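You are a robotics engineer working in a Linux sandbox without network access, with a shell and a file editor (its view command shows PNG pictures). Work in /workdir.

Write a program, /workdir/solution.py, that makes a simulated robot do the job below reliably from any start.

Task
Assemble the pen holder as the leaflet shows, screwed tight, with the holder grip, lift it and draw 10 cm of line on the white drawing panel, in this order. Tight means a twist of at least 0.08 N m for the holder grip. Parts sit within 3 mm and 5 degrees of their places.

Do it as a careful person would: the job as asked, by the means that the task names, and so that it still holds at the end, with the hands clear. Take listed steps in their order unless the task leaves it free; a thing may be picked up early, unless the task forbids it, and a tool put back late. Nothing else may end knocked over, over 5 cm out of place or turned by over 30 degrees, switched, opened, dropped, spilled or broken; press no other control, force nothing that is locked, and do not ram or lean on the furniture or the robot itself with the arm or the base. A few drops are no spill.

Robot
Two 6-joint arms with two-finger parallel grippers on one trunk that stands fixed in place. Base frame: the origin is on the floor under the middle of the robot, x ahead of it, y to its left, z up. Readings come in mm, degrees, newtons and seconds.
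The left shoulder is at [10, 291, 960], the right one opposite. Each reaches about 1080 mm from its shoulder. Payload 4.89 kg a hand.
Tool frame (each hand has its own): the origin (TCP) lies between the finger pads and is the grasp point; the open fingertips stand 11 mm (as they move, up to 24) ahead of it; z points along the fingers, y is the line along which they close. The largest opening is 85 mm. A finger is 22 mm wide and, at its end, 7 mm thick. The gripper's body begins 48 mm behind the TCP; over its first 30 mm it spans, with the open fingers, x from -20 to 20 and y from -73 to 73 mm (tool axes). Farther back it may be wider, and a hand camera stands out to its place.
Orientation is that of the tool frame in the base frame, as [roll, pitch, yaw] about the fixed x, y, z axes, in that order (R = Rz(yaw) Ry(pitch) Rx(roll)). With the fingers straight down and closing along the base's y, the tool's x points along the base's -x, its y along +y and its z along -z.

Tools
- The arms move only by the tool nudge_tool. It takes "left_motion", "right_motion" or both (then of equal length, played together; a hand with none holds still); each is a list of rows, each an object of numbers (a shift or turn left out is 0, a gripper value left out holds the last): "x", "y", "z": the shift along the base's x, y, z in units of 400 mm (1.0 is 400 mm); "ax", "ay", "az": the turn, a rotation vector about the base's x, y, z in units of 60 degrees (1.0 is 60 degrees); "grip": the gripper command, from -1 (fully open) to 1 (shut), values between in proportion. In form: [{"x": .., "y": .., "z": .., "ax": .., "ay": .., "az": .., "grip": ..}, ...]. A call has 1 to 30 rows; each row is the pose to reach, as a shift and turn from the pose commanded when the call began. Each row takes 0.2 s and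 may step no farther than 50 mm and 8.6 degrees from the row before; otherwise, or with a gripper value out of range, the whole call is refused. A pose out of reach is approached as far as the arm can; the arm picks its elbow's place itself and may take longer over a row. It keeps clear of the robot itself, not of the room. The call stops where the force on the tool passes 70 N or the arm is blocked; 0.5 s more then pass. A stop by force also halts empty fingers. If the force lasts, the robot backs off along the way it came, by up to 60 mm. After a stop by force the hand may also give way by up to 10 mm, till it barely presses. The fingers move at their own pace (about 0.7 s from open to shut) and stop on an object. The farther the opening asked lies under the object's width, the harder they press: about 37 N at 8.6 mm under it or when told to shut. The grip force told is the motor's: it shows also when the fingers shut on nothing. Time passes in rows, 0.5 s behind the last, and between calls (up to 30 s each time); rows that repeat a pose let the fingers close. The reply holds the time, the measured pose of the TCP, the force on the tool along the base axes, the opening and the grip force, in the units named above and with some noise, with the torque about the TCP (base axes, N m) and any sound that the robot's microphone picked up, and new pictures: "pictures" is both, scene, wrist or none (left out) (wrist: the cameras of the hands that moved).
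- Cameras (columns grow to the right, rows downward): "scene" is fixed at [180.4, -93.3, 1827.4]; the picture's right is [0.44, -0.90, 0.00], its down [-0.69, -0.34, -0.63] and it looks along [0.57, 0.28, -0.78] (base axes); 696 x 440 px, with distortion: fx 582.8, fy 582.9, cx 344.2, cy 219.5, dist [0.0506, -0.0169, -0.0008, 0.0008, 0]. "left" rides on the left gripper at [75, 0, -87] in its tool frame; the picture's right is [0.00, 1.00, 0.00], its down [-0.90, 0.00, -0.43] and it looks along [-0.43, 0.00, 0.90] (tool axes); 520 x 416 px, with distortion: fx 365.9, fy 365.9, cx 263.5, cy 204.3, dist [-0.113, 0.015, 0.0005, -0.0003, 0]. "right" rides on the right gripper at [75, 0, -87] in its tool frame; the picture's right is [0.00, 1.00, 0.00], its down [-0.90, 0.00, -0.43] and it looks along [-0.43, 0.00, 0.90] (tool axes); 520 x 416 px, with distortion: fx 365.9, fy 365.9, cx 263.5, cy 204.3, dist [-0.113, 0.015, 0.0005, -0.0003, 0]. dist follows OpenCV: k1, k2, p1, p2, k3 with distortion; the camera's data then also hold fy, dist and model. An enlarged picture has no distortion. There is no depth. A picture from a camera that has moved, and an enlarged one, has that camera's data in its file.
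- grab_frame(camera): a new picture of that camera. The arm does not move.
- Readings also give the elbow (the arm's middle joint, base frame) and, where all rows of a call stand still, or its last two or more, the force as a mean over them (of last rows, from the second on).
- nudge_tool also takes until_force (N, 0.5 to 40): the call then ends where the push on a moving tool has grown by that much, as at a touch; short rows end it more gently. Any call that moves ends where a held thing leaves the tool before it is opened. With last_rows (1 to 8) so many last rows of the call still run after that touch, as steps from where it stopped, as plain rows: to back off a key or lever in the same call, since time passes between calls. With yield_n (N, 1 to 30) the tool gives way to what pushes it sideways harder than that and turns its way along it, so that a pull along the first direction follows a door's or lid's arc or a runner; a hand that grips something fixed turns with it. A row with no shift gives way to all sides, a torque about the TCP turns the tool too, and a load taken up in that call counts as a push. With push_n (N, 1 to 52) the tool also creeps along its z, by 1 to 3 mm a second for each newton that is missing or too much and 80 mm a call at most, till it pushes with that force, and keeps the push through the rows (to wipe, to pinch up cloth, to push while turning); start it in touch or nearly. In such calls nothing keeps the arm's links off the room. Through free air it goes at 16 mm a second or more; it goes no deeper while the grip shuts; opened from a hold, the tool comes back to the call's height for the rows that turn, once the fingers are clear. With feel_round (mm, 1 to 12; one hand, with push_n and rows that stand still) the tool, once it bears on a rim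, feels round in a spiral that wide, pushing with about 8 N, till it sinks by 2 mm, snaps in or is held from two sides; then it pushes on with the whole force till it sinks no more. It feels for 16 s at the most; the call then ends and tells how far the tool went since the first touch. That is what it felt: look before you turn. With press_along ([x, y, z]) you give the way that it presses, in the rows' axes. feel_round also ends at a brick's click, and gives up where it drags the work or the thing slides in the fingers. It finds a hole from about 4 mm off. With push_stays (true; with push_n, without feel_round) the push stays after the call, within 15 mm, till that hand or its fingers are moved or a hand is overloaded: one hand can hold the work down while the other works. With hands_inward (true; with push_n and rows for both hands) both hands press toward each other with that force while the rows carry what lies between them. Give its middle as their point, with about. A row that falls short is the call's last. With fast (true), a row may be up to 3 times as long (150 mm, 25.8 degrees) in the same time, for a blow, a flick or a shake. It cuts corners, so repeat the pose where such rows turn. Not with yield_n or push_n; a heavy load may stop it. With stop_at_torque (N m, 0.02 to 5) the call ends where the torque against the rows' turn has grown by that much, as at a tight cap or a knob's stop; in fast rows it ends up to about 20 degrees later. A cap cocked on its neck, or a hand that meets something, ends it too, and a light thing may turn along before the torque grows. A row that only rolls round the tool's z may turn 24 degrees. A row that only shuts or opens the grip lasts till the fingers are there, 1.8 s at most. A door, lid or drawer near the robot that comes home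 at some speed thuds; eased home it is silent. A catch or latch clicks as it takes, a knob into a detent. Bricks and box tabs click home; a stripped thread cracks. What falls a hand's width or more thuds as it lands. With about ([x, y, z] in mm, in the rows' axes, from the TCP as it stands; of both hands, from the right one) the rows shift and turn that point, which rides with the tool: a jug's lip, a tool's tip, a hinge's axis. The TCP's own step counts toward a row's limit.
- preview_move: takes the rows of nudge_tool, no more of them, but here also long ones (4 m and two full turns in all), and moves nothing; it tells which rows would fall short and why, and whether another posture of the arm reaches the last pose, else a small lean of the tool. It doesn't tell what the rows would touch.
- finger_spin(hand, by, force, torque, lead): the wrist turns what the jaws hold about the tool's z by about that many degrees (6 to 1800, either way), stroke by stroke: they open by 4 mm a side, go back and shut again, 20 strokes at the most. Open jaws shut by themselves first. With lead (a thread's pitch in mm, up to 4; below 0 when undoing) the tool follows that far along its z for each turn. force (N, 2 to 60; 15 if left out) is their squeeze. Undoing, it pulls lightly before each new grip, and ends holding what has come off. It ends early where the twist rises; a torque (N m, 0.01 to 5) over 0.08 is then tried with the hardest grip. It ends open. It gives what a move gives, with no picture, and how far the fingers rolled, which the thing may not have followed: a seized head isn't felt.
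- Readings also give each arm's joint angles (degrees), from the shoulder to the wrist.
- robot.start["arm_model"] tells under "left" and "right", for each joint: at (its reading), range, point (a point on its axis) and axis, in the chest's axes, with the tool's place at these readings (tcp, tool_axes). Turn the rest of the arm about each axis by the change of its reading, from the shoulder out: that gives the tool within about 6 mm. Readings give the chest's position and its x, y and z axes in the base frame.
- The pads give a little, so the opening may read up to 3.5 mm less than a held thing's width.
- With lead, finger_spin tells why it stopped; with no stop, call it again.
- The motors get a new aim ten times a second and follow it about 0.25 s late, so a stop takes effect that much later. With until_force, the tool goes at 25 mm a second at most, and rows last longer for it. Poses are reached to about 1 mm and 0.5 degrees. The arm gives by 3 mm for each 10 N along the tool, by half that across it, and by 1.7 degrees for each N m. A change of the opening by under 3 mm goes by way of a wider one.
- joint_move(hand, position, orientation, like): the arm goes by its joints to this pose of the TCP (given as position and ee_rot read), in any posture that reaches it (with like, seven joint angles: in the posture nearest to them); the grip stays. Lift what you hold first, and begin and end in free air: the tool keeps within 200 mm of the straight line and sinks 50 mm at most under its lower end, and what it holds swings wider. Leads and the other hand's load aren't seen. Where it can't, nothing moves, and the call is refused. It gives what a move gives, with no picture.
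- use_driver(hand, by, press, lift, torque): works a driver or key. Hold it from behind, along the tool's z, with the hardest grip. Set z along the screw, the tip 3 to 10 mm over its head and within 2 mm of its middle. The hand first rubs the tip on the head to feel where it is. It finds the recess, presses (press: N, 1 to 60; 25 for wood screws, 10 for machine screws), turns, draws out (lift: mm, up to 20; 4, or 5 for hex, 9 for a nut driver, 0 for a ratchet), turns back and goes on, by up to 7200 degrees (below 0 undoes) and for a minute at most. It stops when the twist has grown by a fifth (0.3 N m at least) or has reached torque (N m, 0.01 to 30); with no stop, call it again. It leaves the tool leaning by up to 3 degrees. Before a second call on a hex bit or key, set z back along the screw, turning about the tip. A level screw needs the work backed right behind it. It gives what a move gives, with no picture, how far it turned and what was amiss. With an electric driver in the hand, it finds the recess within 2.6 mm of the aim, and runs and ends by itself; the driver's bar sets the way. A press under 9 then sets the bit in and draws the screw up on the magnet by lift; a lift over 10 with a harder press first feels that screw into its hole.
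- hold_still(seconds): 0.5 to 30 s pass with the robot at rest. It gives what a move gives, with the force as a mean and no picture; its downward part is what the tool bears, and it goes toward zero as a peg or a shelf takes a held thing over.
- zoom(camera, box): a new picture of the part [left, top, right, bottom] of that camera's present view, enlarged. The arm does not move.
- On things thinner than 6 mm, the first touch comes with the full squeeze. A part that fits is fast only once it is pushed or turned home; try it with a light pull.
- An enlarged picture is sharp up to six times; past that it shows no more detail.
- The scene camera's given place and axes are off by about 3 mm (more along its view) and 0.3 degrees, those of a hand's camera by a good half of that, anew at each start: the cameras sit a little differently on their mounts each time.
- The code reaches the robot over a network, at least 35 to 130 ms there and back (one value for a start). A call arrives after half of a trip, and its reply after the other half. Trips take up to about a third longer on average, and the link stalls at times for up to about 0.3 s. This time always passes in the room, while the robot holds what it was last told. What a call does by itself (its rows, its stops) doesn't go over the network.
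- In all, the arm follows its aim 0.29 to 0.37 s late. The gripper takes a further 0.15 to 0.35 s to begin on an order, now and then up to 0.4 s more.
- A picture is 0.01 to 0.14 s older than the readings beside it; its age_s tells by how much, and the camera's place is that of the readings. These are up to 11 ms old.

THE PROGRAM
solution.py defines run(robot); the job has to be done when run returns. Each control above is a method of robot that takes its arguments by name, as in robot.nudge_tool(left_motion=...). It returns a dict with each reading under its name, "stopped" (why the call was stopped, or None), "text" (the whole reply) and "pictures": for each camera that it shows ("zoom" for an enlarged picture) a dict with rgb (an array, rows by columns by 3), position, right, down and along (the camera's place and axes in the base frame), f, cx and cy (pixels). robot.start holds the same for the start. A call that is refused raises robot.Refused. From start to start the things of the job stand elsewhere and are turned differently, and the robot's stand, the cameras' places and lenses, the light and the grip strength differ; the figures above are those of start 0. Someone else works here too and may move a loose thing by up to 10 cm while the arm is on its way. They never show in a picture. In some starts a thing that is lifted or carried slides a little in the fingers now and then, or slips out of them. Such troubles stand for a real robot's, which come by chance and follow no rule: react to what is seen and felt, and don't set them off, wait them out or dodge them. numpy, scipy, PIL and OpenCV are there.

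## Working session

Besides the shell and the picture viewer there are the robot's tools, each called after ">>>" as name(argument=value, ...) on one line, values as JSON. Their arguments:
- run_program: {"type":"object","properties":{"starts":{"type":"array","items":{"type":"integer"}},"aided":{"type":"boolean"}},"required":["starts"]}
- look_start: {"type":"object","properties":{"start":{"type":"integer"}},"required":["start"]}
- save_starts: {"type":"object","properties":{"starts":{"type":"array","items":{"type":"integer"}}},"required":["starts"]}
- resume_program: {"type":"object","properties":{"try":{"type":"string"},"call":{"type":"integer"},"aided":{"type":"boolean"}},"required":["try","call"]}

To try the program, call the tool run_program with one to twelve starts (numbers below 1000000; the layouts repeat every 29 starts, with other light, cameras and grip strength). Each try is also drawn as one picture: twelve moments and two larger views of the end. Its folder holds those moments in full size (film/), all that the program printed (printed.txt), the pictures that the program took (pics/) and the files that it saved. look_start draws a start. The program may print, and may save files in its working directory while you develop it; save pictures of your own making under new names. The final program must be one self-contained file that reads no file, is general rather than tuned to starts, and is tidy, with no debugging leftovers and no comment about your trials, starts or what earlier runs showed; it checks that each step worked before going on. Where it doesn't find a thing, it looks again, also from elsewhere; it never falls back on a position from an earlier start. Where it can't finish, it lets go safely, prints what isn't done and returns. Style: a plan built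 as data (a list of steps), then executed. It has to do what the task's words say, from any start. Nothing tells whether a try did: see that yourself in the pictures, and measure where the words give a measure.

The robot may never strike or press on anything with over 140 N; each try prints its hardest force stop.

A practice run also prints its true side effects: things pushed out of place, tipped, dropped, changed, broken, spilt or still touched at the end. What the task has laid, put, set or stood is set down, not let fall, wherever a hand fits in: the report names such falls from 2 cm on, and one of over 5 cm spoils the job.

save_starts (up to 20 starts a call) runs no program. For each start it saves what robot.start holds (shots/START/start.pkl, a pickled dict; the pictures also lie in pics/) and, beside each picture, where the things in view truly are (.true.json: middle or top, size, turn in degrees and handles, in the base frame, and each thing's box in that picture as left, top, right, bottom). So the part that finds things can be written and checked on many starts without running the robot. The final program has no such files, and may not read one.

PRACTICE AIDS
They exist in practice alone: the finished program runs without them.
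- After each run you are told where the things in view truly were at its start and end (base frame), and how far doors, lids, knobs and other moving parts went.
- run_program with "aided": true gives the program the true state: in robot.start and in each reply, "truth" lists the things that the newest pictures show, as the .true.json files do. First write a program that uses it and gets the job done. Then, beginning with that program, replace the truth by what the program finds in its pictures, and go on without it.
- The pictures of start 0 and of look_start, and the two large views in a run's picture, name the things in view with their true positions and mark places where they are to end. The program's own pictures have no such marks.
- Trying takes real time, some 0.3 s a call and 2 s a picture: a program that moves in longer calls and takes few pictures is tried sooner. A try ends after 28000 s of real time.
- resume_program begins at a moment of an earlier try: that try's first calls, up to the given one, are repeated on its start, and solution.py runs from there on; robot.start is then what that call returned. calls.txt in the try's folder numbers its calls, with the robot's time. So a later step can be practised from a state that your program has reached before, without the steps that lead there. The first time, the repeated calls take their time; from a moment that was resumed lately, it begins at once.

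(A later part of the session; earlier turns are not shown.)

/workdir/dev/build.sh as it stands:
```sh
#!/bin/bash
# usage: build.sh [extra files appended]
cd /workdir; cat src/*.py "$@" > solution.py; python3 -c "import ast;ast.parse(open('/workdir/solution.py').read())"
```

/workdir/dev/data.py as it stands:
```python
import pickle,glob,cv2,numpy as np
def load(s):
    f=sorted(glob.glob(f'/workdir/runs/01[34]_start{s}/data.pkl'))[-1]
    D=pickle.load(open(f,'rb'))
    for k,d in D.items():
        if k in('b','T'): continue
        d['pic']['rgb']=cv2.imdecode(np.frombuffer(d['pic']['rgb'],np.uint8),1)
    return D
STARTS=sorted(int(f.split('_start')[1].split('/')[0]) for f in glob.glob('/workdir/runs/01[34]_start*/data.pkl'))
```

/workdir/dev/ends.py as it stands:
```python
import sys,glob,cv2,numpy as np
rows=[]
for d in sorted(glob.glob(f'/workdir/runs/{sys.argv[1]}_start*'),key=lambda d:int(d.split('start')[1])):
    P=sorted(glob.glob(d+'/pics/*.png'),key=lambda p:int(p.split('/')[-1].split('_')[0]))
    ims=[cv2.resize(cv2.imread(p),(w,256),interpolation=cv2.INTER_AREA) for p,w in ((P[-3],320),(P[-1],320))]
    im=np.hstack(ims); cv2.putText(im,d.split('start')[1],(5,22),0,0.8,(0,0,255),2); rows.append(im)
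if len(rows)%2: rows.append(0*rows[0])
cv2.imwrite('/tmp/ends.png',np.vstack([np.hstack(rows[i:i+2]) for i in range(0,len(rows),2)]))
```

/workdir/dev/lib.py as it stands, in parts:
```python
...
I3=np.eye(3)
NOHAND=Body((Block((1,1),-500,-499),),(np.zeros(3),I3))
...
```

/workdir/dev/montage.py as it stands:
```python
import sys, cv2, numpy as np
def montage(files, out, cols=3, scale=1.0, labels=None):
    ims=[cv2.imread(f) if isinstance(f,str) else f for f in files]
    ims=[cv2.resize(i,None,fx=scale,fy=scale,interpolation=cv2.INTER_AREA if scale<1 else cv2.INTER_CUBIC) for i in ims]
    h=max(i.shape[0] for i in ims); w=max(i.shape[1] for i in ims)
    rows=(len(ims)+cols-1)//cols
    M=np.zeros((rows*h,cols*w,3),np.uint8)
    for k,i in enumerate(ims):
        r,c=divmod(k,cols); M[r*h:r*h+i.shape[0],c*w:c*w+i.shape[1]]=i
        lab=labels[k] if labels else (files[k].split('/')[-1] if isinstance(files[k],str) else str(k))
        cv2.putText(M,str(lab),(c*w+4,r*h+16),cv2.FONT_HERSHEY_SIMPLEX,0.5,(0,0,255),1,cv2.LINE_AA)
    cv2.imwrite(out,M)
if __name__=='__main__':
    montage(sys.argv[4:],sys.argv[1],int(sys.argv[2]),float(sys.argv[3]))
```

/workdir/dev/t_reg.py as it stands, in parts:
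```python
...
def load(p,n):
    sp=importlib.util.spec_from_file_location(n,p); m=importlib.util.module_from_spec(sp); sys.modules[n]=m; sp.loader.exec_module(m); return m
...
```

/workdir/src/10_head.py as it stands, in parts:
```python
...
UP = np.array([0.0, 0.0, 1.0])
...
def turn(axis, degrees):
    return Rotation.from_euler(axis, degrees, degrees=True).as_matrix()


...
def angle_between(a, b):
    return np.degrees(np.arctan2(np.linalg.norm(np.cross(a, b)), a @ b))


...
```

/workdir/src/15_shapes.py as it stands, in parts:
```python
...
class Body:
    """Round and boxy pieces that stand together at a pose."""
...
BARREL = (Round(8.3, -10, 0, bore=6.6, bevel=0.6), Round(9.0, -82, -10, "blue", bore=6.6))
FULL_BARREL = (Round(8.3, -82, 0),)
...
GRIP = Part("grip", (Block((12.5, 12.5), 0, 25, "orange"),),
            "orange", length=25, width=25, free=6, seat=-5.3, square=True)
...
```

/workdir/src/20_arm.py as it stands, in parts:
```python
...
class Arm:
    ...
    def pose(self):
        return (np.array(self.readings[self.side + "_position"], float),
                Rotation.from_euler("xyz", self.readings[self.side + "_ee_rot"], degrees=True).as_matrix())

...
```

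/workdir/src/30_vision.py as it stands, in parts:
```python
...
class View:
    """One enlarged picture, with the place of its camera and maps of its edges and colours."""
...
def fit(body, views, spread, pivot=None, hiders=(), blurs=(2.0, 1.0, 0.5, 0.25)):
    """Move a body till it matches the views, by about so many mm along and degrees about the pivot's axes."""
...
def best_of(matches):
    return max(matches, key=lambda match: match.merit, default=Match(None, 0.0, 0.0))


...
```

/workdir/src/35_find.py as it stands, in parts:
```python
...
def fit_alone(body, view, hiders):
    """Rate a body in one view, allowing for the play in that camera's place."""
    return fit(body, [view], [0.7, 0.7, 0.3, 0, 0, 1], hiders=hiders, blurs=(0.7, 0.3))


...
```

>>> run_program(starts=[224,225,226,227,228,229,230,231,232,233,234,235], aided=false)

```text
start 224: the program ran to its end; ended at 520 s after 246 calls; force stops 0; side effects: none; picture: runs/040_start224/film.png
truly, at the start (base frame, mm): felt refill middle [772.0, 63.0, 955.0], turned -59.0 degrees; spacer middle [805.0, 9.0, 910.0], turned -59.0 degrees; brass weight middle [716.0, 3.0, 914.0], turned 123.0 degrees; holder grip middle [750.0, -24.0, 914.0], turned -59.0 degrees; white drawing panel middle [798.0, 417.0, 884.0], turned -90.0 degrees; holder barrel middle [740.0, 180.0, 975.0], turned -90.0 degrees
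truly, at the end (base frame, mm): felt refill middle [740.0, 180.0, 951.0], turned -57.0 degrees; spacer middle [740.0, 180.0, 1009.0], turned -34.0 degrees; holder grip middle [740.0, 180.0, 1039.0], turned 51.0 degrees; white drawing panel middle [798.0, 417.0, 884.0], turned -90.0 degrees
truly, parts that move: wavy front clamp lever turns from 0 (shut) to 90 (open) degrees: -0 at the start, -0 to -0 on the way, -0 at the end; main switch turns from 0 (shut) to 90 (open) degrees: 90 at the start, 90 to 90 on the way, 90 at the end; wand switch slides from 0 (shut) to 8 (open) mm: 0 at the start, 0 to 0 on the way, 0 at the end; light knob turns from 0 (shut) to 90 (open) degrees: 90 at the start, 90 to 90 on the way, 90 at the end; wavy rear clamp lever turns from 0 (shut) to 90 (open) degrees: -0 at the start, -0 to -0 on the way, -0 at the end; spiral front clamp lever turns from 0 (shut) to 90 (open) degrees: -0 at the start, -0 to -0 on the way, -0 at the end
The grip holds a twist of 0.32 N m.
The line measures 125 mm.
All done.

start 225: the program ran to its end; ended at 483 s after 263 calls; force stops 0; side effects: none; picture: runs/040_start225/film.png
truly, at the start (base frame, mm): felt refill middle [815.0, -134.0, 955.0], turned -107.0 degrees; spacer middle [797.0, -195.0, 910.0], turned -107.0 degrees; brass weight middle [811.0, -171.0, 914.0], turned 22.0 degrees; holder grip middle [726.0, -162.0, 917.0], turned -162.0 degrees; white drawing panel middle [848.0, 267.0, 884.0], turned -90.0 degrees; ruler middle [722.0, -378.0, 882.0], turned -88.0 degrees; pen cap middle [780.0, -273.0, 893.0], turned -70.0 degrees; emergency stop middle [390.0, -420.0, 785.0], slid to 0.0 (shut 0.0, open 8.0); circle stencil middle [792.0, -405.0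, 881.0], turned -78.0 degrees
truly, at the end (base frame, mm): felt refill middle [790.0, 30.0, 951.0], turned -101.0 degrees; brass weight middle [790.0, 29.0, 1029.0], turned 38.0 degrees; holder grip middle [790.0, 30.0, 1039.0], turned 131.0 degrees; white drawing panel middle [848.0, 267.0, 884.0], turned -90.0 degrees
truly, parts that move: emergency stop slides from 0 (shut) to 8 (open) mm: 0 at the start, 0 to 0 on the way, 0 at the end; wavy front clamp lever turns from 0 (shut) to 90 (open) degrees: -0 at the start, -0 to -0 on the way, -0 at the end; wavy rear clamp lever turns from 0 (shut) to 90 (open) degrees: -0 at the start, -0 to -0 on the way, -0 at the end; wand switch slides from 0 (shut) to 8 (open) mm: 0 at the start, 0 to 0 on the way, 0 at the end; light knob turns from 0 (shut) to 90 (open) degrees: 90 at the start, 90 to 90 on the way, 90 at the end; main switch turns from 0 (shut) to 90 (open) degrees: 90 at the start, 90 to 90 on the way, 90 at the end; spiral front clamp lever turns from 0 (shut) to 90 (open) degrees: -0 at the start, -0 to -0 on the way, -0 at the end
The grip holds a twist of 0.22 N m.
The line measures 123 mm.
All done.

start 226: the program ran to its end; ended at 490 s after 223 calls; force stops 0; side effects: none; picture: runs/040_start226/film.png
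truly, at the start (base frame, mm): felt refill middle [884.0, -50.0, 955.0], turned -91.0 degrees; spacer middle [883.0, -114.0, 910.0], turned -91.0 degrees; brass weight middle [854.0, -126.0, 914.0], turned 86.0 degrees; holder grip middle [831.0, -54.0, 917.0], turned -54.0 degrees; white drawing panel middle [848.0, 318.0, 884.0], turned -90.0 degrees
truly, at the end (base frame, mm): felt refill middle [790.0, 80.0, 951.0], turned -79.0 degrees; holder grip middle [790.0, 80.0, 1039.0], turned -46.0 degrees; white drawing panel middle [848.0, 318.0, 884.0], turned -90.0 degrees
truly, parts that move: wavy front clamp lever turns from 0 (shut) to 90 (open) degrees: -0 at the start, -0 to -0 on the way, -0 at the end; main switch turns from 0 (shut) to 90 (open) degrees: 90 at the start, 90 to 90 on the way, 90 at the end; wavy rear clamp lever turns from 0 (shut) to 90 (open) degrees: -0 at the start, -0 to -0 on the way, -0 at the end; wand switch slides from 0 (shut) to 8 (open) mm: 0 at the start, 0 to 0 on the way, 0 at the end; spiral front clamp lever turns from 0 (shut) to 90 (open) degrees: -0 at the start, -0 to -0 on the way, -0 at the end
The grip holds a twist of 0.28 N m.
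The line measures 124 mm.
All done.

start 227: the program ran to its end; ended at 506 s after 263 calls; force stops 0; side effects: none; picture: runs/040_start227/film.png
truly, at the start (base frame, mm): felt refill middle [841.0, -19.0, 955.0], turned -77.0 degrees; spacer middle [797.0, -44.0, 910.0], turned 141.0 degrees; brass weight middle [748.0, -13.0, 914.0], turned 45.0 degrees; holder grip middle [793.0, -96.0, 914.0], turned -77.0 degrees; white drawing panel middle [898.0, 367.0, 884.0], turned -90.0 degrees; holder barrel middle [840.0, 130.0, 975.0], turned -90.0 degrees; ruler middle [772.0, -278.0, 882.0], turned -88.0 degrees; main switch middle [456.0, 80.0, 785.0], turned to 90.0 degrees (shut 0.0, open 90.0)
truly, at the end (base frame, mm): holder grip middle [840.0, 130.0, 1039.0], turned -44.0 degrees; white drawing panel middle [898.0, 367.0, 884.0], turned -90.0 degrees
truly, parts that move: main switch turns from 0 (shut) to 90 (open) degrees: 90 at the start, 90 to 90 on the way, 90 at the end; wavy front clamp lever turns from 0 (shut) to 90 (open) degrees: -0 at the start, -0 to -0 on the way, -0 at the end; wavy rear clamp lever turns from 0 (shut) to 90 (open) degrees: -0 at the start, -0 to -0 on the way, -0 at the end; wand switch slides from 0 (shut) to 8 (open) mm: 0 at the start, 0 to 0 on the way, 0 at the end; light knob turns from 0 (shut) to 90 (open) degrees: 90 at the start, 90 to 90 on the way, 90 at the end; emergency stop slides from 0 (shut) to 8 (open) mm: 0 at the start, 0 to 0 on the way, 0 at the end; spiral front clamp lever turns from 0 (shut) to 90 (open) degrees: -0 at the start, -0 to -0 on the way, -0 at the end
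The grip holds a twist of 0.21 N m.
The line measures 125 mm.
All done.

start 228: the program ran to its end; ended at 470 s after 244 calls; force stops 0; side effects: none; picture: runs/040_start228/film.png
truly, at the start (base frame, mm): felt refill middle [834.0, -64.0, 955.0], turned -93.0 degrees; spacer middle [831.0, -128.0, 910.0], turned -93.0 degrees; brass weight middle [792.0, -86.0, 914.0], turned -59.0 degrees; holder grip middle [767.0, -124.0, 914.0], turned -93.0 degrees; white drawing panel middle [848.0, 318.0, 884.0], turned -90.0 degrees
truly, at the end (base frame, mm): felt refill middle [790.0, 80.0, 951.0], turned -55.0 degrees; spacer middle [790.0, 80.0, 1009.0], turned -60.0 degrees; brass weight middle [790.0, 80.0, 1029.0], turned -46.0 degrees; holder grip middle [790.0, 80.0, 1039.0], turned -44.0 degrees; white drawing panel middle [848.0, 318.0, 884.0], turned -90.0 degrees
truly, parts that move: wavy front clamp lever turns from 0 (shut) to 90 (open) degrees: -0 at the start, -0 to -0 on the way, -0 at the end; wavy rear clamp lever turns from 0 (shut) to 90 (open) degrees: -0 at the start, -0 to -0 on the way, -0 at the end; main switch turns from 0 (shut) to 90 (open) degrees: 90 at the start, 90 to 90 on the way, 90 at the end; wand switch slides from 0 (shut) to 8 (open) mm: 0 at the start, 0 to 0 on the way, 0 at the end; light knob turns from 0 (shut) to 90 (open) degrees: 90 at the start, 90 to 90 on the way, 90 at the end; spiral front clamp lever turns from 0 (shut) to 90 (open) degrees: -0 at the start, -0 to -0 on the way, -0 at the end
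The grip holds a twist of 0.22 N m.
The line measures 125 mm.
All done.

start 229: the program ran to its end; ended at 473 s after 227 calls; force stops 0; side effects: none; picture: runs/040_start229/film.png
truly, at the start (base frame, mm): felt refill middle [776.0, 3.0, 955.0], turned -90.0 degrees; spacer middle [776.0, -61.0, 910.0], turned -90.0 degrees; brass weight middle [743.0, 14.0, 914.0], turned -31.0 degrees; holder grip middle [695.0, -47.0, 914.0], turned -120.0 degrees; white drawing panel middle [848.0, 368.0, 884.0], turned -90.0 degrees
truly, at the end (base frame, mm): felt refill middle [790.0, 130.0, 951.0], turned -57.0 degrees; spacer middle [790.0, 129.0, 1009.0], turned -63.0 degrees; brass weight middle [790.0, 130.0, 1029.0], turned -18.0 degrees; holder grip middle [790.0, 130.0, 1039.0], turned -44.0 degrees; white drawing panel middle [848.0, 368.0, 884.0], turned -90.0 degrees
truly, parts that move: wavy front clamp lever turns from 0 (shut) to 90 (open) degrees: -0 at the start, -0 to -0 on the way, -0 at the end; main switch turns from 0 (shut) to 90 (open) degrees: 90 at the start, 90 to 90 on the way, 90 at the end; wavy rear clamp lever turns from 0 (shut) to 90 (open) degrees: -0 at the start, -0 to -0 on the way, -0 at the end; wand switch slides from 0 (shut) to 8 (open) mm: 0 at the start, 0 to 0 on the way, 0 at the end; light knob turns from 0 (shut) to 90 (open) degrees: 90 at the start, 90 to 90 on the way, 90 at the end; emergency stop slides from 0 (shut) to 8 (open) mm: 0 at the start, 0 to 0 on the way, 0 at the end; spiral front clamp lever turns from 0 (shut) to 90 (open) degrees: -0 at the start, -0 to -0 on the way, -0 at the end
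The grip holds a twist of 0.33 N m.
The line measures 125 mm.
All done.

start 230: the program ran to its end; ended at 491 s after 223 calls; force stops 0; side effects: none; picture: runs/040_start230/film.png
truly, at the start (base frame, mm): felt refill middle [759.0, -16.0, 955.0], turned -76.0 degrees; spacer middle [774.0, -78.0, 910.0], turned -76.0 degrees; brass weight middle [697.0, -59.0, 908.0], turned 13.0 degrees; holder grip middle [712.0, -94.0, 914.0], turned -76.0 degrees; white drawing panel middle [798.0, 367.0, 884.0], turned -90.0 degrees; ruler middle [672.0, -278.0, 882.0], turned -88.0 degrees; pen cap middle [730.0, -173.0, 893.0], turned -70.0 degrees; circle stencil middle [742.0, -305.0, 881.0], turned -78.0 degrees
truly, at the end (base frame, mm): felt refill middle [740.0, 130.0, 951.0], turned -57.0 degrees; spacer middle [741.0, 130.0, 1009.0], turned -21.0 degrees; brass weight middle [740.0, 130.0, 1029.0], turned -90.0 degrees; holder grip middle [740.0, 130.0, 1039.0], turned 49.0 degrees; white drawing panel middle [798.0, 367.0, 884.0], turned -90.0 degrees
truly, parts that move: wavy front clamp lever turns from 0 (shut) to 90 (open) degrees: -0 at the start, -0 to -0 on the way, -0 at the end; main switch turns from 0 (shut) to 90 (open) degrees: 90 at the start, 90 to 90 on the way, 90 at the end; wand switch slides from 0 (shut) to 8 (open) mm: 0 at the start, 0 to 0 on the way, 0 at the end; light knob turns from 0 (shut) to 90 (open) degrees: 90 at the start, 90 to 90 on the way, 90 at the end; wavy rear clamp lever turns from 0 (shut) to 90 (open) degrees: -0 at the start, -0 to -0 on the way, -0 at the end; spiral front clamp lever turns from 0 (shut) to 90 (open) degrees: -0 at the start, -0 to -0 on the way, -0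 at the end
The grip holds a twist of 0.21 N m.
The line measures 125 mm.
All done.

start 231: the program ran to its end; ended at 469 s after 256 calls; force stops 0; side effects: none; picture: runs/040_start231/film.png
truly, at the start (base frame, mm): felt refill middle [657.0, -160.0, 955.0], turned -110.0 degrees; spacer middle [635.0, -220.0, 910.0], turned -110.0 degrees; brass weight middle [618.0, -167.0, 914.0], turned -51.0 degrees; holder grip middle [575.0, -198.0, 914.0], turned -110.0 degrees; white drawing panel middle [748.0, 218.0, 884.0], turned -90.0 degrees; holder barrel middle [690.0, -20.0, 975.0], turned -90.0 degrees
truly, at the end (base frame, mm): brass weight middle [690.0, -20.0, 1029.0], turned -37.0 degrees; holder grip middle [690.0, -20.0, 1039.0], turned -136.0 degrees; white drawing panel middle [748.0, 218.0, 884.0], turned -90.0 degrees; wavy contour stand middle [669.0, 446.0, 1019.0], turned -135.0 degrees; pen holder parts board middle [616.0, -180.0, 912.0], turned -110.0 degrees; wavy front clamp lever middle [640.0, 415.0, 894.0], turned to -0.0 degrees (shut 0.0, open 90.0)
truly, parts that move: wavy front clamp lever turns from 0 (shut) to 90 (open) degrees: -0 at the start, -0 to -0 on the way, -0 at the end; wavy rear clamp lever turns from 0 (shut) to 90 (open) degrees: -0 at the start, -0 to -0 on the way, -0 at the end; main switch turns from 0 (shut) to 90 (open) degrees: 90 at the start, 90 to 90 on the way, 90 at the end; light knob turns from 0 (shut) to 90 (open) degrees: 90 at the start, 90 to 90 on the way, 90 at the end; wand switch slides from 0 (shut) to 8 (open) mm: 0 at the start, 0 to 0 on the way, 0 at the end; emergency stop slides from 0 (shut) to 8 (open) mm: 0 at the start, 0 to 0 on the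 way, 0 at the end; spiral front clamp lever turns from 0 (shut) to 90 (open) degrees: -0 at the start, -0 to -0 on the way, -0 at the end
The grip holds a twist of 0.30 N m.
The line measures 125 mm.
All done.

start 232: the program ran to its end; ended at 519 s after 246 calls; force stops 0; side effects: none; picture: runs/040_start232/film.png
truly, at the start (base frame, mm): felt refill middle [784.0, 6.0, 955.0], turned -89.0 degrees; spacer middle [727.0, -12.0, 910.0], turned 21.0 degrees; brass weight middle [700.0, -20.0, 914.0], turned -95.0 degrees; holder grip middle [721.0, -59.0, 914.0], turned -89.0 degrees; white drawing panel middle [848.0, 418.0, 884.0], turned -90.0 degrees; ruler middle [722.0, -228.0, 882.0], turned -88.0 degrees
truly, at the end (base frame, mm): felt refill middle [790.0, 180.0, 951.0], turned -35.0 degrees; spacer middle [790.0, 181.0, 1009.0], turned 52.0 degrees; brass weight middle [790.0, 180.0, 1029.0], turned 18.0 degrees; holder grip middle [790.0, 180.0, 1039.0], turned -42.0 degrees; white drawing panel middle [848.0, 418.0, 884.0], turned -90.0 degrees
truly, parts that move: wavy front clamp lever turns from 0 (shut) to 90 (open) degrees: -0 at the start, -0 to -0 on the way, -0 at the end; main switch turns from 0 (shut) to 90 (open) degrees: 90 at the start, 90 to 90 on the way, 90 at the end; wand switch slides from 0 (shut) to 8 (open) mm: 0 at the start, 0 to 0 on the way, 0 at the end; light knob turns from 0 (shut) to 90 (open) degrees: 90 at the start, 90 to 90 on the way, 90 at the end; emergency stop slides from 0 (shut) to 8 (open) mm: 0 at the start, 0 to 0 on the way, 0 at the end; wavy rear clamp lever turns from 0 (shut) to 90 (open) degrees: -0 at the start, -0 to -0 on the way, -0 at the end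; spiral front clamp lever turns from 0 (shut) to 90 (open) degrees: -0 at the start, -0 to -0 on the way, -0 at the end
Mishap: the grip is not in its place.
The grip holds a twist of 0.40 N m.
The line measures 126 mm.
All done.

start 233: the program ran to its end; ended at 550 s after 301 calls; force stops 0; side effects: none; picture: runs/040_start233/film.png
truly, at the start (base frame, mm): felt refill middle [868.0, -164.0, 955.0], turned -90.0 degrees; spacer middle [868.0, -228.0, 910.0], turned -90.0 degrees; brass weight middle [787.0, -146.0, 914.0], turned 144.0 degrees; holder grip middle [804.0, -228.0, 914.0], turned -90.0 degrees; white drawing panel middle [848.0, 218.0, 884.0], turned -90.0 degrees; ruler middle [722.0, -428.0, 882.0], turned -88.0 degrees; pen cap middle [780.0, -323.0, 893.0], turned -70.0 degrees; light knob middle [405.0, -170.0, 785.0], turned to 90.0 degrees (shut 0.0, open 90.0)
truly, at the end (base frame, mm): felt refill middle [790.0, -20.0, 951.0], turned -79.0 degrees; brass weight middle [790.0, -20.0, 1029.0], turned 152.0 degrees; holder grip middle [790.0, -20.0, 1039.0], turned 38.0 degrees; white drawing panel middle [848.0, 218.0, 884.0], turned -90.0 degrees
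truly, parts that move: light knob turns from 0 (shut) to 90 (open) degrees: 90 at the start, 90 to 90 on the way, 90 at the end; wavy front clamp lever turns from 0 (shut) to 90 (open) degrees: -0 at the start, -0 to -0 on the way, -0 at the end; wavy rear clamp lever turns from 0 (shut) to 90 (open) degrees: -0 at the start, -0 to -0 on the way, -0 at the end; spiral front clamp lever turns from 0 (shut) to 90 (open) degrees: -0 at the start, -0 to -0 on the way, -0 at the end; wand switch slides from 0 (shut) to 8 (open) mm: 0 at the start, 0 to 0 on the way, 0 at the end; main switch turns from 0 (shut) to 90 (open) degrees: 90 at the start, 90 to 90 on the way, 90 at the end; spiral rear clamp lever turns from 0 (shut) to 90 (open) degrees: -0 at the start, -0 to -0 on the way, -0 at the end
The grip holds a twist of 0.22 N m.
The line measures 124 mm.
All done.

start 234: the program ran to its end; ended at 493 s after 249 calls; force stops 0; side effects: none; picture: runs/040_start234/film.png
truly, at the start (base frame, mm): felt refill middle [745.0, -142.0, 955.0], turned -100.0 degrees; spacer middle [734.0, -205.0, 910.0], turned -100.0 degrees; brass weight middle [666.0, -160.0, 914.0], turned 173.0 degrees; holder grip middle [671.0, -194.0, 914.0], turned -100.0 degrees; white drawing panel middle [798.0, 267.0, 884.0], turned -90.0 degrees
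truly, at the end (base frame, mm): holder grip middle [740.0, 30.0, 1039.0], turned 46.0 degrees; white drawing panel middle [798.0, 267.0, 884.0], turned -90.0 degrees
truly, parts that move: wavy front clamp lever turns from 0 (shut) to 90 (open) degrees: -0 at the start, -0 to -0 on the way, -0 at the end; wavy rear clamp lever turns from 0 (shut) to 90 (open) degrees: -0 at the start, -0 to -0 on the way, -0 at the end; main switch turns from 0 (shut) to 90 (open) degrees: 90 at the start, 90 to 90 on the way, 90 at the end; wand switch slides from 0 (shut) to 8 (open) mm: 0 at the start, 0 to 0 on the way, 0 at the end; light knob turns from 0 (shut) to 90 (open) degrees: 90 at the start, 90 to 90 on the way, 90 at the end; emergency stop slides from 0 (shut) to 8 (open) mm: 0 at the start, 0 to 0 on the way, 0 at the end; spiral front clamp lever turns from 0 (shut) to 90 (open) degrees: -0 at the start, -0 to -0 on the way, -0 at the end
The grip holds a twist of 0.21 N m.
The line measures 125 mm.
All done.

start 235: the program ran to its end; ended at 500 s after 281 calls; force stops 0; side effects: none; picture: runs/040_start235/film.png
truly, at the start (base frame, mm): felt refill middle [874.0, -100.0, 955.0], turned -128.0 degrees; spacer middle [834.0, -150.0, 910.0], turned -128.0 degrees; brass weight middle [819.0, -23.0, 914.0], turned 0.0 degrees; holder grip middle [758.0, -108.0, 914.0], turned -103.0 degrees; white drawing panel middle [898.0, 318.0, 884.0], turned -90.0 degrees
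truly, at the end (base frame, mm): felt refill middle [840.0, 80.0, 951.0], turned -101.0 degrees; spacer middle [840.0, 80.0, 1009.0], turned -95.0 degrees; brass weight middle [840.0, 80.0, 1029.0], turned 5.0 degrees; holder grip middle [840.0, 80.0, 1039.0], turned -47.0 degrees; white drawing panel middle [898.0, 318.0, 884.0], turned -90.0 degrees
truly, parts that move: wavy front clamp lever turns from 0 (shut) to 90 (open) degrees: -0 at the start, -0 to -0 on the way, -0 at the end; wavy rear clamp lever turns from 0 (shut) to 90 (open) degrees: -0 at the start, -0 to -0 on the way, -0 at the end; main switch turns from 0 (shut) to 90 (open) degrees: 90 at the start, 90 to 90 on the way, 90 at the end; wand switch slides from 0 (shut) to 8 (open) mm: 0 at the start, 0 to 0 on the way, 0 at the end; reset button slides from 0 (shut) to 4 (open) mm: -0 at the start, -0 to -0 on the way, -0 at the end; light knob turns from 0 (shut) to 90 (open) degrees: 90 at the start, 90 to 90 on the way, 90 at the end; emergency stop slides from 0 (shut) to 8 (open) mm: 0 at the start, 0 to 0 on the way, 0 at the end; spiral front clamp lever turns from 0 (shut) to 90 (open) degrees: -0 at the start, -0 to -0 on the way, -0 at the end
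The grip holds a twist of 0.32 N m.
The line measures 125 mm.
All done.
```

```bash
cd /workdir; python3 dev/ends.py 040; P=runs/040_start232/pics; ls $P/*zoom.png | xargs -n1 basename | tr '\n' ' '; python3 dev/montage.py /tmp/m2.png 5 0.5 $(ls $P/*zoom.png | tail -n 30 | head -20)
```

```text
002_zoom.png 004_zoom.png 005_zoom.png 006_zoom.png 011_zoom.png 012_zoom.png 014_zoom.png 017_zoom.png 018_zoom.png 021_zoom.png 024_zoom.png 034_zoom.png 035_zoom.png 045_zoom.png 046_zoom.png 048_zoom.png 050_zoom.png 052_zoom.png 054_zoom.png 056_zoom.png 059_zoom.png 068_zoom.png 069_zoom.png 084_zoom.png 085_zoom.png 088_zoom.png 090_zoom.png 091_zoom.png 093_zoom.png 097_zoom.png 110_zoom.png 111_zoom.png 124_zoom.png 125_zoom.png 128_zoom.png 130_zoom.png 131_zoom.png 133_zoom.png 136_zoom.png 145_zoom.png 146_zoom.png 161_zoom.png 162_zoom.png 168_zoom.png 169_zoom.png 239_zoom.png 240_zoom.png 242_zoom.png 246_zoom.png 254_zoom.png 262_zoom.png 263_zoom.png 277_zoom.png 280_zoom.png 281_zoom.png 
```

View /tmp/ends.png

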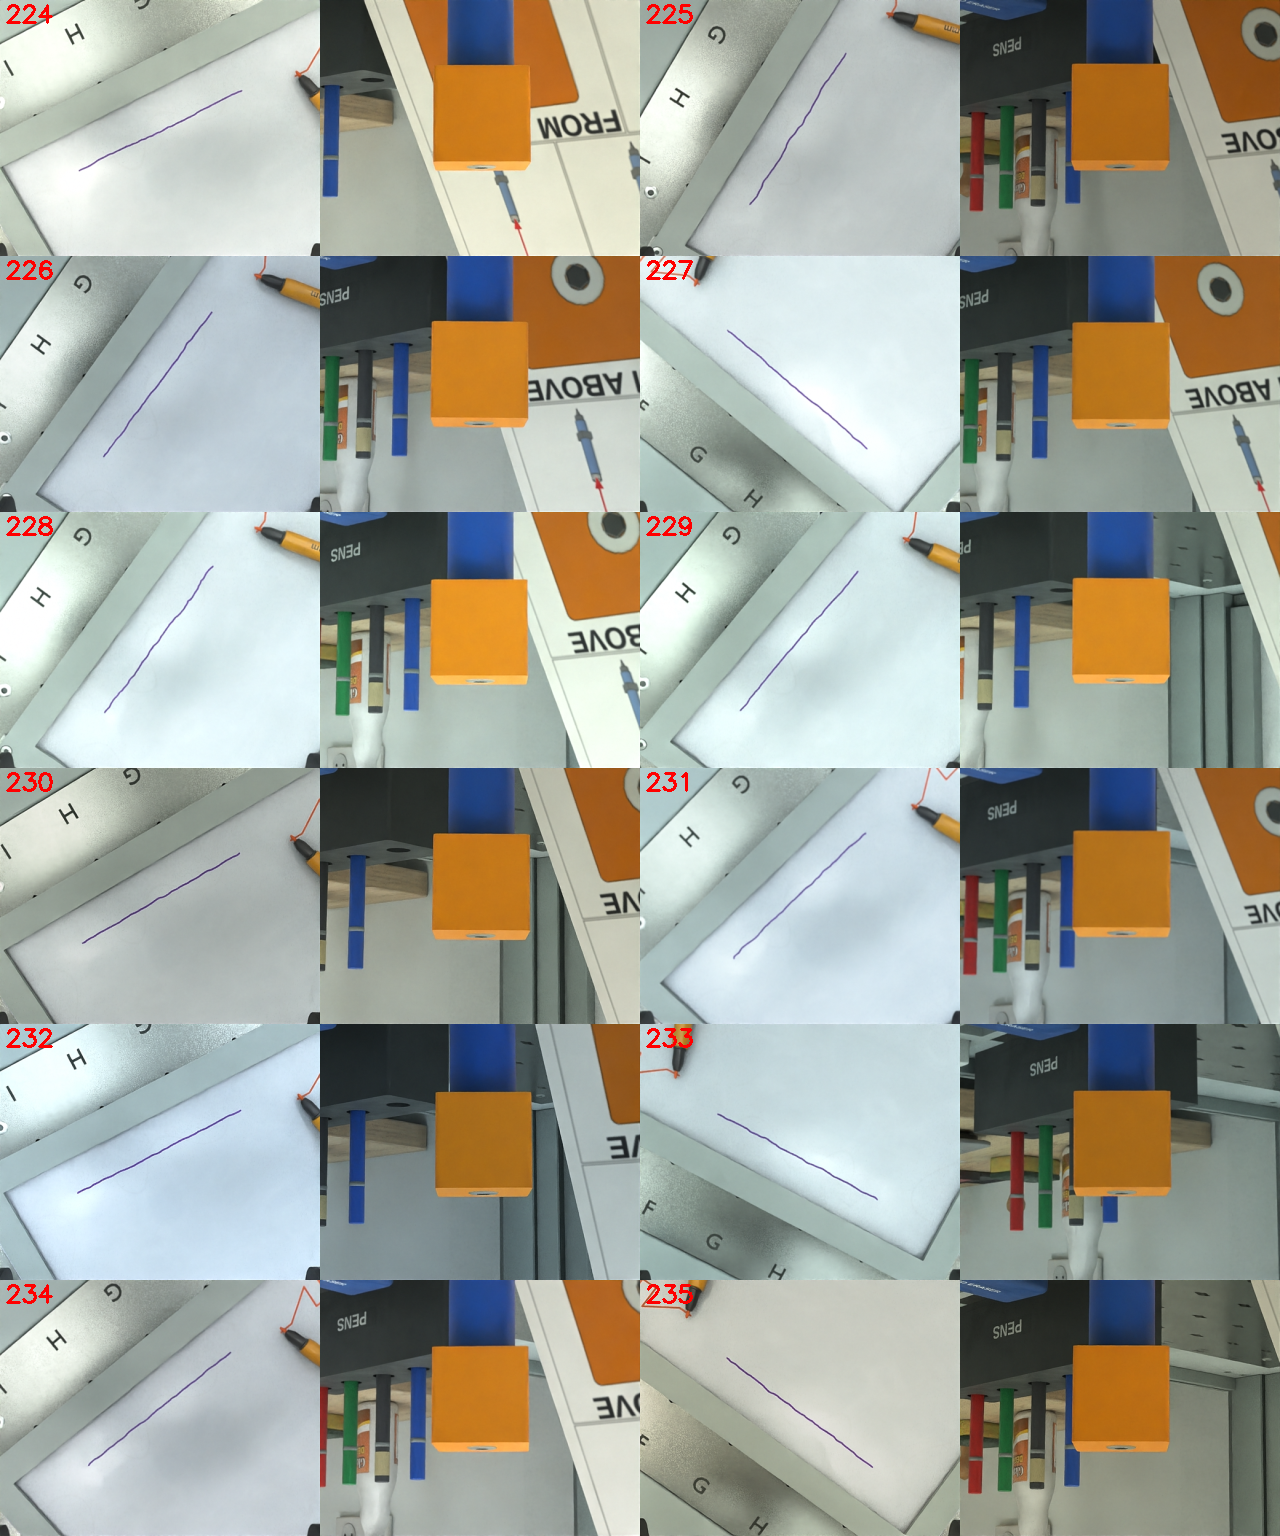

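View /tmp/m2.png

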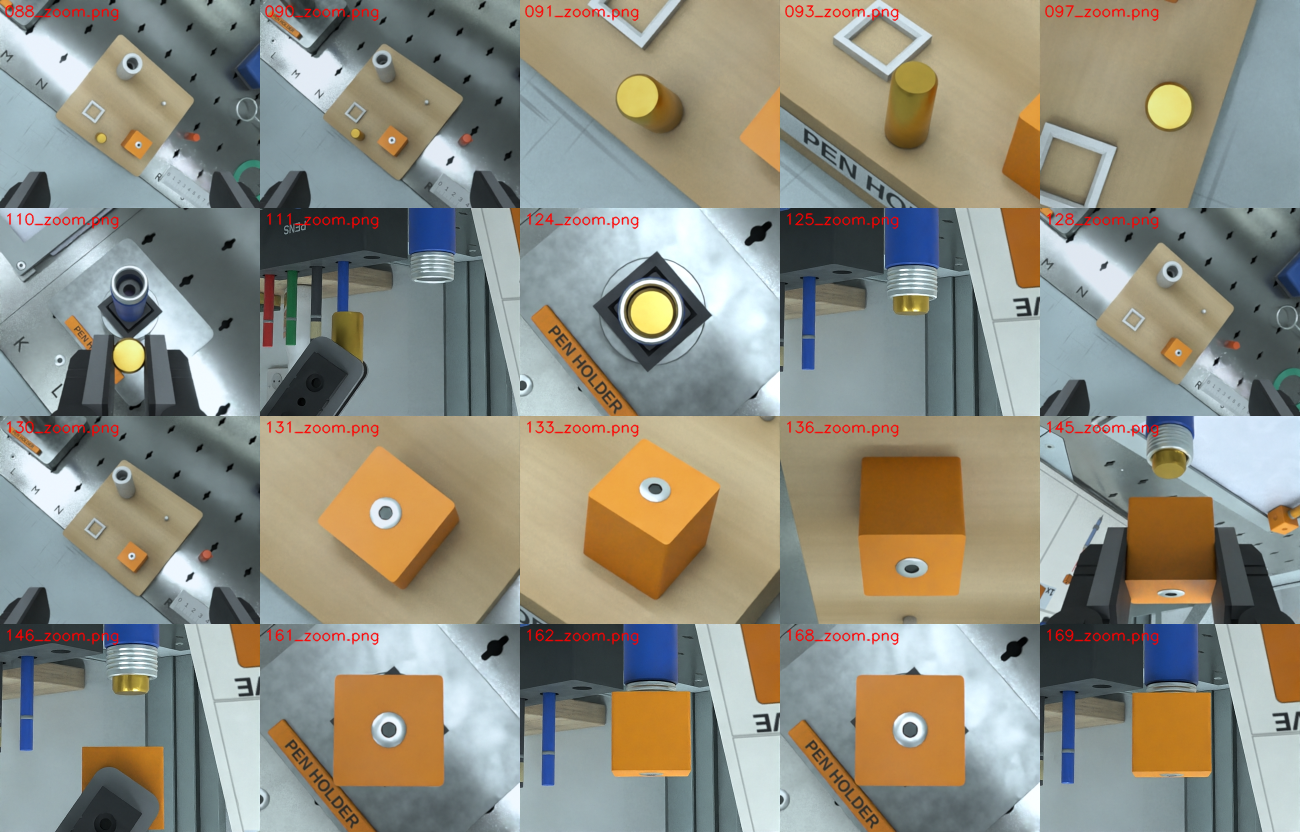

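```bash
cd /workdir && grep -h "seated grip\|seated holder" runs/037*/log.txt runs/026*/log.txt | sed 's/np.float64//g' | cut -d' ' -f2-6 | sort | awk '{printf "%s; ", $0} END{print ""}'; cat > dev/t_cube.py <<'EOF'
exec(open('/workdir/dev/lib.py').read())
import json
def vw(d,n):
    c=json.load(open(f'{d}/pics/{n:03d}_zoom.json')); rgb=cv2.imread(f'{d}/pics/{n:03d}_zoom.png')[...,::-1]
    ref=cv2.imread(f"{d}/pics/{'004' if n in ABOVE else '002'}_zoom.png")[...,::-1].astype(float)
    lit=ref[(ref.max(2)<245)&(ref.min(2)>40)]
    return View(dict(rgb=rgb,f=c['f'],cx=c['cx'],cy=c['cy']),(np.array(c['position']),np.column_stack([c['right'],c['down'],c['along']])),NOHAND,np.median(lit[:,1:2]/lit,0))
d='/workdir/runs/040_start232'; ABOVE=(124,161,168)
mouth=np.array([790,180,1036.]); barrel=Body(BARREL,(mouth,I3))
# bring the given cameras in line with the true mouth using the pictures that show it
off=[]
for n in (124,125):
    v=vw(d,n); s=fit(barrel,[v],[1.5,1.5,0,0,0,0],(mouth,v.camera[1]),blurs=(1,.5,.25)); off.append(mouth-s.body.pose[0]); print(off[-1],s.edge)
part=GRIP; ims=[]
for a in (161,168):
    views=[vw(d,a),vw(d,a+1)]
    for v,o in zip(views,off): v.camera=(v.camera[0]+o,v.camera[1])
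    for trial in range(6):
        m=mouth+np.random.default_rng(trial).normal(0,0.4,3)
        hiders=[Body(FULL_BARREL,(m,I3))]
        guesses=[Body(part.pieces,(m+(top-part.length)*UP,turn('z',yaw))) for top in (6,17,27,37) for yaw in range(0,90,30)]
        ms=[fit(g,views,[1.5,1.5,3,2,2,12],(m,I3),hiders) for g in guesses]
        b=best_of(ms)
        print(a,'top3',[(round(x.merit,2),round(x.body.pose[0][2]-1030.7,1),round(angle_between(x.body.pose[1][:,2],UP),1)) for x in sorted(ms,key=lambda x:-x.merit)[:3]],[(round(k.edge,2),round(k.colour,2)) for k in (fit_alone(b.body,v,hiders) for v in views)])
EOF
python3 dev/t_cube.py | sed 's/np.float64//g'
```

```text
seated grip ((-0.1), (0.0), (46.7)); seated grip ((-0.1), (0.5), (44.0)); seated grip ((-0.1), (0.8), (39.7)); seated grip ((-0.2), (0.1), (38.5)); seated grip ((-0.2), (0.2), (49.2)); seated grip ((-0.2), (0.3), (51.5)); seated grip ((-0.2), (0.6), (37.8)); seated grip ((-0.3), (0.1), (44.6)); seated grip ((0.0), (0.2), (45.7)); seated grip ((0.0), (0.3), (47.3)); seated grip ((0.1), (0.1), (45.2)); seated grip ((0.1), (0.5), (41.6)); seated grip ((0.1), (0.6), (41.6)); seated grip ((0.2), (0.2), (50.4)); seated grip ((0.3), (0.3), (42.7)); seated grip ((0.3), (0.3), (44.6)); seated grip ((0.3), (1.1), (48.8)); seated grip ((0.4), (0.1), (-41.7)); seated grip ((0.4), (0.4), (42.9)); seated grip ((0.5), (0.3), (41.8)); seated grip ((0.6), (0.6), (45.3)); seated grip None true ([845.0,; seated holder ((-0.0), (0.2), (-39.9)); seated holder ((-0.0), (0.2), (46.1)); seated holder ((-0.0), (0.5), (-44.7)); seated holder ((-0.0), (0.6), (38.8)); seated holder ((-0.1), (0.5), (47.2)); seated holder ((-0.1), (1.1), (37.8)); seated holder ((-0.2), (0.1), (42.6)); seated holder ((-0.2), (0.1), (45.3)); seated holder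 ((-0.2), (0.3), (42.7)); seated holder ((-0.3), (0.3), (47.3)); seated holder ((-0.3), (0.4), (39.8)); seated holder ((-0.3), (0.4), (44.7)); seated holder ((0.0), (0.3), (49.0)); seated holder ((0.0), (0.5), (38.5)); seated holder ((0.0), (0.6), (40.6)); seated holder ((0.1), (0.1), (44.0)); seated holder ((0.1), (0.1), (45.8)); seated holder ((0.1), (0.3), (37.6)); seated holder ((0.1), (0.4), (-39.9)); seated holder ((0.1), (0.5), (49.1)); seated holder ((0.2), (0.1), (37.1)); seated holder ((0.2), (0.2), (41.8)); seated holder ((0.2), (0.4), (-43.8)); seated holder ((0.2), (0.4), (44.2)); seated holder ((0.2), (1.0), (51.5)); seated holder ((0.3), (0.0), (-43.4)); seated holder ((0.3), (0.7), (40.6)); seated holder ((0.4), (0.6), (44.0)); seated holder ((0.5), (0.3), (40.5)); seated holder ((0.5), (0.3), (40.8)); seated holder ((0.5), (0.3), (42.2)); seated holder ((0.5), (0.9), (45.6)); seated holder ((0.5), (1.5), (-42.3)); seated holder ((0.6), (0.2), (-45.5)); seated holder ((0.6), (0.2), (40.8)); seated holder ((0.6), (0.3), (-45.4)); seated holder ((0.6), (0.4), (43.1)); seated holder ((0.6), (0.7), (49.3)); seated holder ((0.6), (0.8), (41.7)); seated holder ((0.7), (0.0), (46.6)); seated holder ((0.7), (0.8), (41.4)); seated holder ((0.8), (0.4), (43.0)); seated holder ((0.9), (0.2), (48.0)); 
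[ 2.27361583 -0.48592062  0.19049703] 0.8988519505182307
[-0.26079943  0.04710647 -1.60640565] 0.6664237620299102
161 top3 [((1.33), (-0.5), (0.6)), ((1.33), (-0.5), (0.7)), ((1.33), (-0.5), (0.6))] [((0.8), (0.94)), ((0.83), (0.95))]
161 top3 [((1.33), (-0.5), (0.7)), ((1.33), (-0.5), (0.7)), ((1.33), (-0.5), (0.7))] [((0.8), (0.94)), ((0.83), (0.95))]
161 top3 [((1.33), (-0.5), (0.7)), ((1.33), (-0.5), (0.7)), ((1.33), (-0.5), (0.7))] [((0.8), (0.94)), ((0.83), (0.95))]
161 top3 [((1.33), (-0.5), (0.7)), ((1.33), (-0.5), (0.7)), ((1.33), (-0.5), (0.6))] [((0.8), (0.94)), ((0.83), (0.95))]
161 top3 [((1.33), (-0.5), (0.7)), ((1.33), (-0.5), (0.7)), ((1.33), (-0.5), (0.7))] [((0.8), (0.94)), ((0.83), (0.95))]
161 top3 [((1.33), (-0.5), (0.7)), ((1.33), (-0.5), (0.7)), ((1.33), (-0.5), (0.7))] [((0.8), (0.94)), ((0.83), (0.95))]
168 top3 [((1.34), (-0.7), (0.2)), ((1.34), (-0.7), (0.2)), ((1.34), (-0.7), (0.3))] [((0.81), (0.94)), ((0.85), (0.95))]
168 top3 [((1.34), (-0.7), (0.2)), ((1.34), (-0.7), (0.2)), ((1.34), (-0.7), (0.2))] [((0.81), (0.94)), ((0.85), (0.95))]
168 top3 [((1.34), (-0.7), (0.2)), ((1.34), (-0.7), (0.2)), ((1.34), (-0.7), (0.2))] [((0.81), (0.94)), ((0.85), (0.95))]
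168 top3 [((1.34), (-0.7), (0.2)), ((1.34), (-0.7), (0.2)), ((1.34), (-0.7), (0.2))] [((0.81), (0.94)), ((0.85), (0.95))]
168 top3 [((1.34), (-0.7), (0.2)), ((1.34), (-0.7), (0.3)), ((1.34), (-0.7), (0.2))] [((0.81), (0.94)), ((0.85), (0.95))]
168 top3 [((1.34), (-0.7), (0.2)), ((1.34), (-0.7), (0.2)), ((1.34), (-0.7), (0.2))] [((0.81), (0.94)), ((0.86), (0.95))]
```

```bash
cd /workdir && cat dev/hook.sh && dev/hook.sh "STOP_AFTER=6"
```

```text
#!/bin/bash
# usage: hook.sh 'python lines'  -> builds the debug program with these dev settings
echo "$1" > /tmp/hook.py; /workdir/dev/build.sh dev/debug.py /tmp/hook.py && (cd /tmp; python3 -c "import sys; sys.path.insert(0,'/workdir'); import solution")
```

>>> run_program(starts=[232], aided=true)

```text
start 232: the program ran to its end; ended at 448 s after 210 calls; force stops 0; side effects: none; picture: runs/041_start232/film.png
truly, at the start (base frame, mm): felt refill middle [784.0, 6.0, 955.0], turned -89.0 degrees; spacer middle [727.0, -12.0, 910.0], turned 21.0 degrees; brass weight middle [700.0, -20.0, 914.0], turned -95.0 degrees; holder grip middle [721.0, -59.0, 914.0], turned -89.0 degrees; white drawing panel middle [848.0, 418.0, 884.0], turned -90.0 degrees; ruler middle [722.0, -228.0, 882.0], turned -88.0 degrees
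truly, at the end (base frame, mm): felt refill middle [790.0, 180.0, 951.0], turned -56.0 degrees; spacer middle [790.0, 180.0, 1009.0], turned 62.0 degrees; brass weight middle [790.0, 180.0, 1029.0], turned 39.0 degrees; holder grip middle [790.0, 180.0, 1039.0], turned -40.0 degrees; white drawing panel middle [848.0, 418.0, 884.0], turned -90.0 degrees; holder barrel middle [790.0, 180.0, 975.0], turned -90.0 degrees; drawing frame middle [850.0, 425.0, 883.0], turned -90.0 degrees; pen holder parts board middle [753.0, -26.0, 912.0], turned -89.0 degrees; assembly stand middle [790.0, 180.0, 917.0], turned -90.0 degrees; pen middle [859.0, 517.0, 894.0], turned 107.0 degrees; pen cap middle [780.0, -123.0, 893.0], turned -70.0 degrees; wavy front clamp lever middle [740.0, 615.0, 894.0], turned to -0.0 degrees (shut 0.0, open 90.0); wavy contour stand middle [769.0, 646.0, 1019.0], turned -135.0 degrees; wavy rear clamp lever middle [790.0, 665.0, 894.0], turned to -0.0 degrees (shut 0.0, open 90.0); spiral front clamp lever middle [840.0, 665.0, 894.0], turned to -0.0 degrees (shut 0.0, open 90.0); spiral contour stand middle [869.0, 696.0, 1029.0], turned -135.0 degrees
truly, parts that move: wavy front clamp lever turns from 0 (shut) to 90 (open) degrees: -0 at the start, -0 to -0 on the way, -0 at the end; main switch turns from 0 (shut) to 90 (open) degrees: 90 at the start, 90 to 90 on the way, 90 at the end; wand switch slides from 0 (shut) to 8 (open) mm: 0 at the start, 0 to 0 on the way, 0 at the end; light knob turns from 0 (shut) to 90 (open) degrees: 90 at the start, 90 to 90 on the way, 90 at the end; emergency stop slides from 0 (shut) to 8 (open) mm: 0 at the start, 0 to 0 on the way, 0 at the end; wavy rear clamp lever turns from 0 (shut) to 90 (open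) degrees: -0 at the start, -0 to -0 on the way, -0 at the end; spiral front clamp lever turns from 0 (shut) to 90 (open) degrees: -0 at the start, -0 to -0 on the way, -0 at the end
The grip holds a twist of 0.31 N m.
The line measures 126 mm.
All done.
```

```bash
cd /workdir && cp dev/final_v3.py solution.py; grep -n "mouth\|seated\|hold " runs/041_start232/log.txt | sed 's/np.float64//g' | cut -c1-170; echo; grep -h "^[0-9]* mouth" runs/037*/log.txt runs/026*/log.txt | awk '{gsub(/\]/,""); print $NF}' | sort -n | awk '{a[NR]=$1} END{print NR, a[1],a[2],a[3],a[int(NR/2)],a[NR-2],a[NR-1],a[NR]}'
```

```text
6:23   fit sight_mouth e 0.88 c 0.82 moved [0.36, -0.19, -0.62] tilt 0.0
7:23   fit sight_mouth e 0.91 c 0.02 moved [-0.25, -0.27, 0.0] tilt 0.0
8:23   fit sight_mouth e 0.81 c 0.89 moved [0.38, 0.32, 0.58] tilt 0.0
9:23 mouth True [789.93, 179.57, 1035.95]
25:61   fit sight_mouth e 0.76 c 0.86 moved [0.13, 0.77, 0.06] tilt 0.0
26:61   fit sight_mouth e 0.67 c 0.67 moved [0.02, 0.02, 0.0] tilt 0.0
27:61   fit sight_mouth e 0.8 c 0.9 moved [0.04, -0.06, 0.48] tilt 0.0
28:61 mouth True [790.07, 180.36, 1036.01]
29:61   hold fits [0.54, 0.54]
30:61 hold refill foot [768.88, 154.23, 1049.27] centre [768.94, 154.19, 1099.27] tilt 0.08 true ([769.0, 154.0, 1099.0], 0)
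35:79 seated refill ((0.0), (0.0), (0.0)) true ([790.0, 180.0, 951.0], 0)
51:116   fit sight_mouth e 0.83 c 0.88 moved [-0.01, -0.3, 0.36] tilt 0.0
52:116   fit sight_mouth e 0.8 c 0.83 moved [-0.15, -0.16, 0.0] tilt 0.0
53:116   fit sight_mouth e 0.8 c 0.89 moved [0.17, 0.17, 0.12] tilt 0.0
54:116 mouth True [789.92, 179.9, 1036.36]
55:116   hold fits [0.68, 0.68, 0.69, 0.68, 0.68, 0.35]
56:116 hold spacer foot [768.42, 155.72, 1049.0] centre [768.34, 155.55, 1057.0] tilt 1.31 true ([768.0, 156.0, 1057.0], 0)
61:132 seated spacer ((0.0), (0.0), (0.0)) true ([790.0, 180.0, 1009.0], 0)
75:171   fit sight_mouth e 0.84 c 0.73 moved [-0.18, -0.01, -0.35] tilt 0.0
76:171   fit sight_mouth e 0.85 c 0.24 moved [-0.12, -0.16, 0.0] tilt 0.0
77:171   fit sight_mouth e 0.79 c 0.89 moved [0.36, 0.3, 0.54] tilt 0.0
78:171 mouth True [789.61, 179.73, 1036.01]
79:171   hold fits [0.72, 0.59, 0.72, 0.72, 0.72, 0.72]
80:171 hold weight foot [768.49, 155.41, 1048.1] centre [768.49, 155.5, 1060.1] tilt 0.43 true ([769.0, 156.0, 1060.0], 0)
83:181 seated weight ((0.0), (0.0), (0.0)) true ([790.0, 180.0, 1029.0], 0)
96:210   fit sight_mouth e 0.76 c 0.45 moved [0.36, 0.22, 0.15] tilt 0.0
97:210   fit sight_mouth e 0.79 c 0.37 moved [-0.17, -0.21, 0.0] tilt 0.0
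98:210   fit sight_mouth e 0.68 c 0.26 moved [0.24, 0.2, 0.32] tilt 0.0
99:210 mouth True [789.79, 179.74, 1036.16]
100:210   hold fits [0.78, 0.77, 0.78, 0.78, 0.78, 0.77]
101:210 hold grip foot [788.6, 179.36, 1058.23] centre [788.53, 179.34, 1070.73] tilt 0.32 true ([789.0, 179.0, 1071.0], 0)
106:225 seated grip ((0.2), (0.3), (-40.9)) true ([790.0, 180.0, 1043.0], 0)
138:382 seated holder ((0.4), (0.2), (47.6)) true ([790.0, 180.0, 975.0], 0)
147:411   hold fits [0.63, 0.62]
148:411 hold holder foot [791.97, 332.9, 907.44] centre [792.5, 333.74, 982.43] tilt 0.76 true ([791.0, 334.0, 983.0], 1)
150:429   hold fits [0.51, 0.51]
151:429 hold holder foot [789.84, 181.3, 974.71] centre [788.93, 181.28, 1049.7] tilt 0.69 true ([789.0, 182.0, 1049.0], 1)

105 1034.75 1035.05 1035.05 1035.82 1036.48 1036.53 1036.79
```

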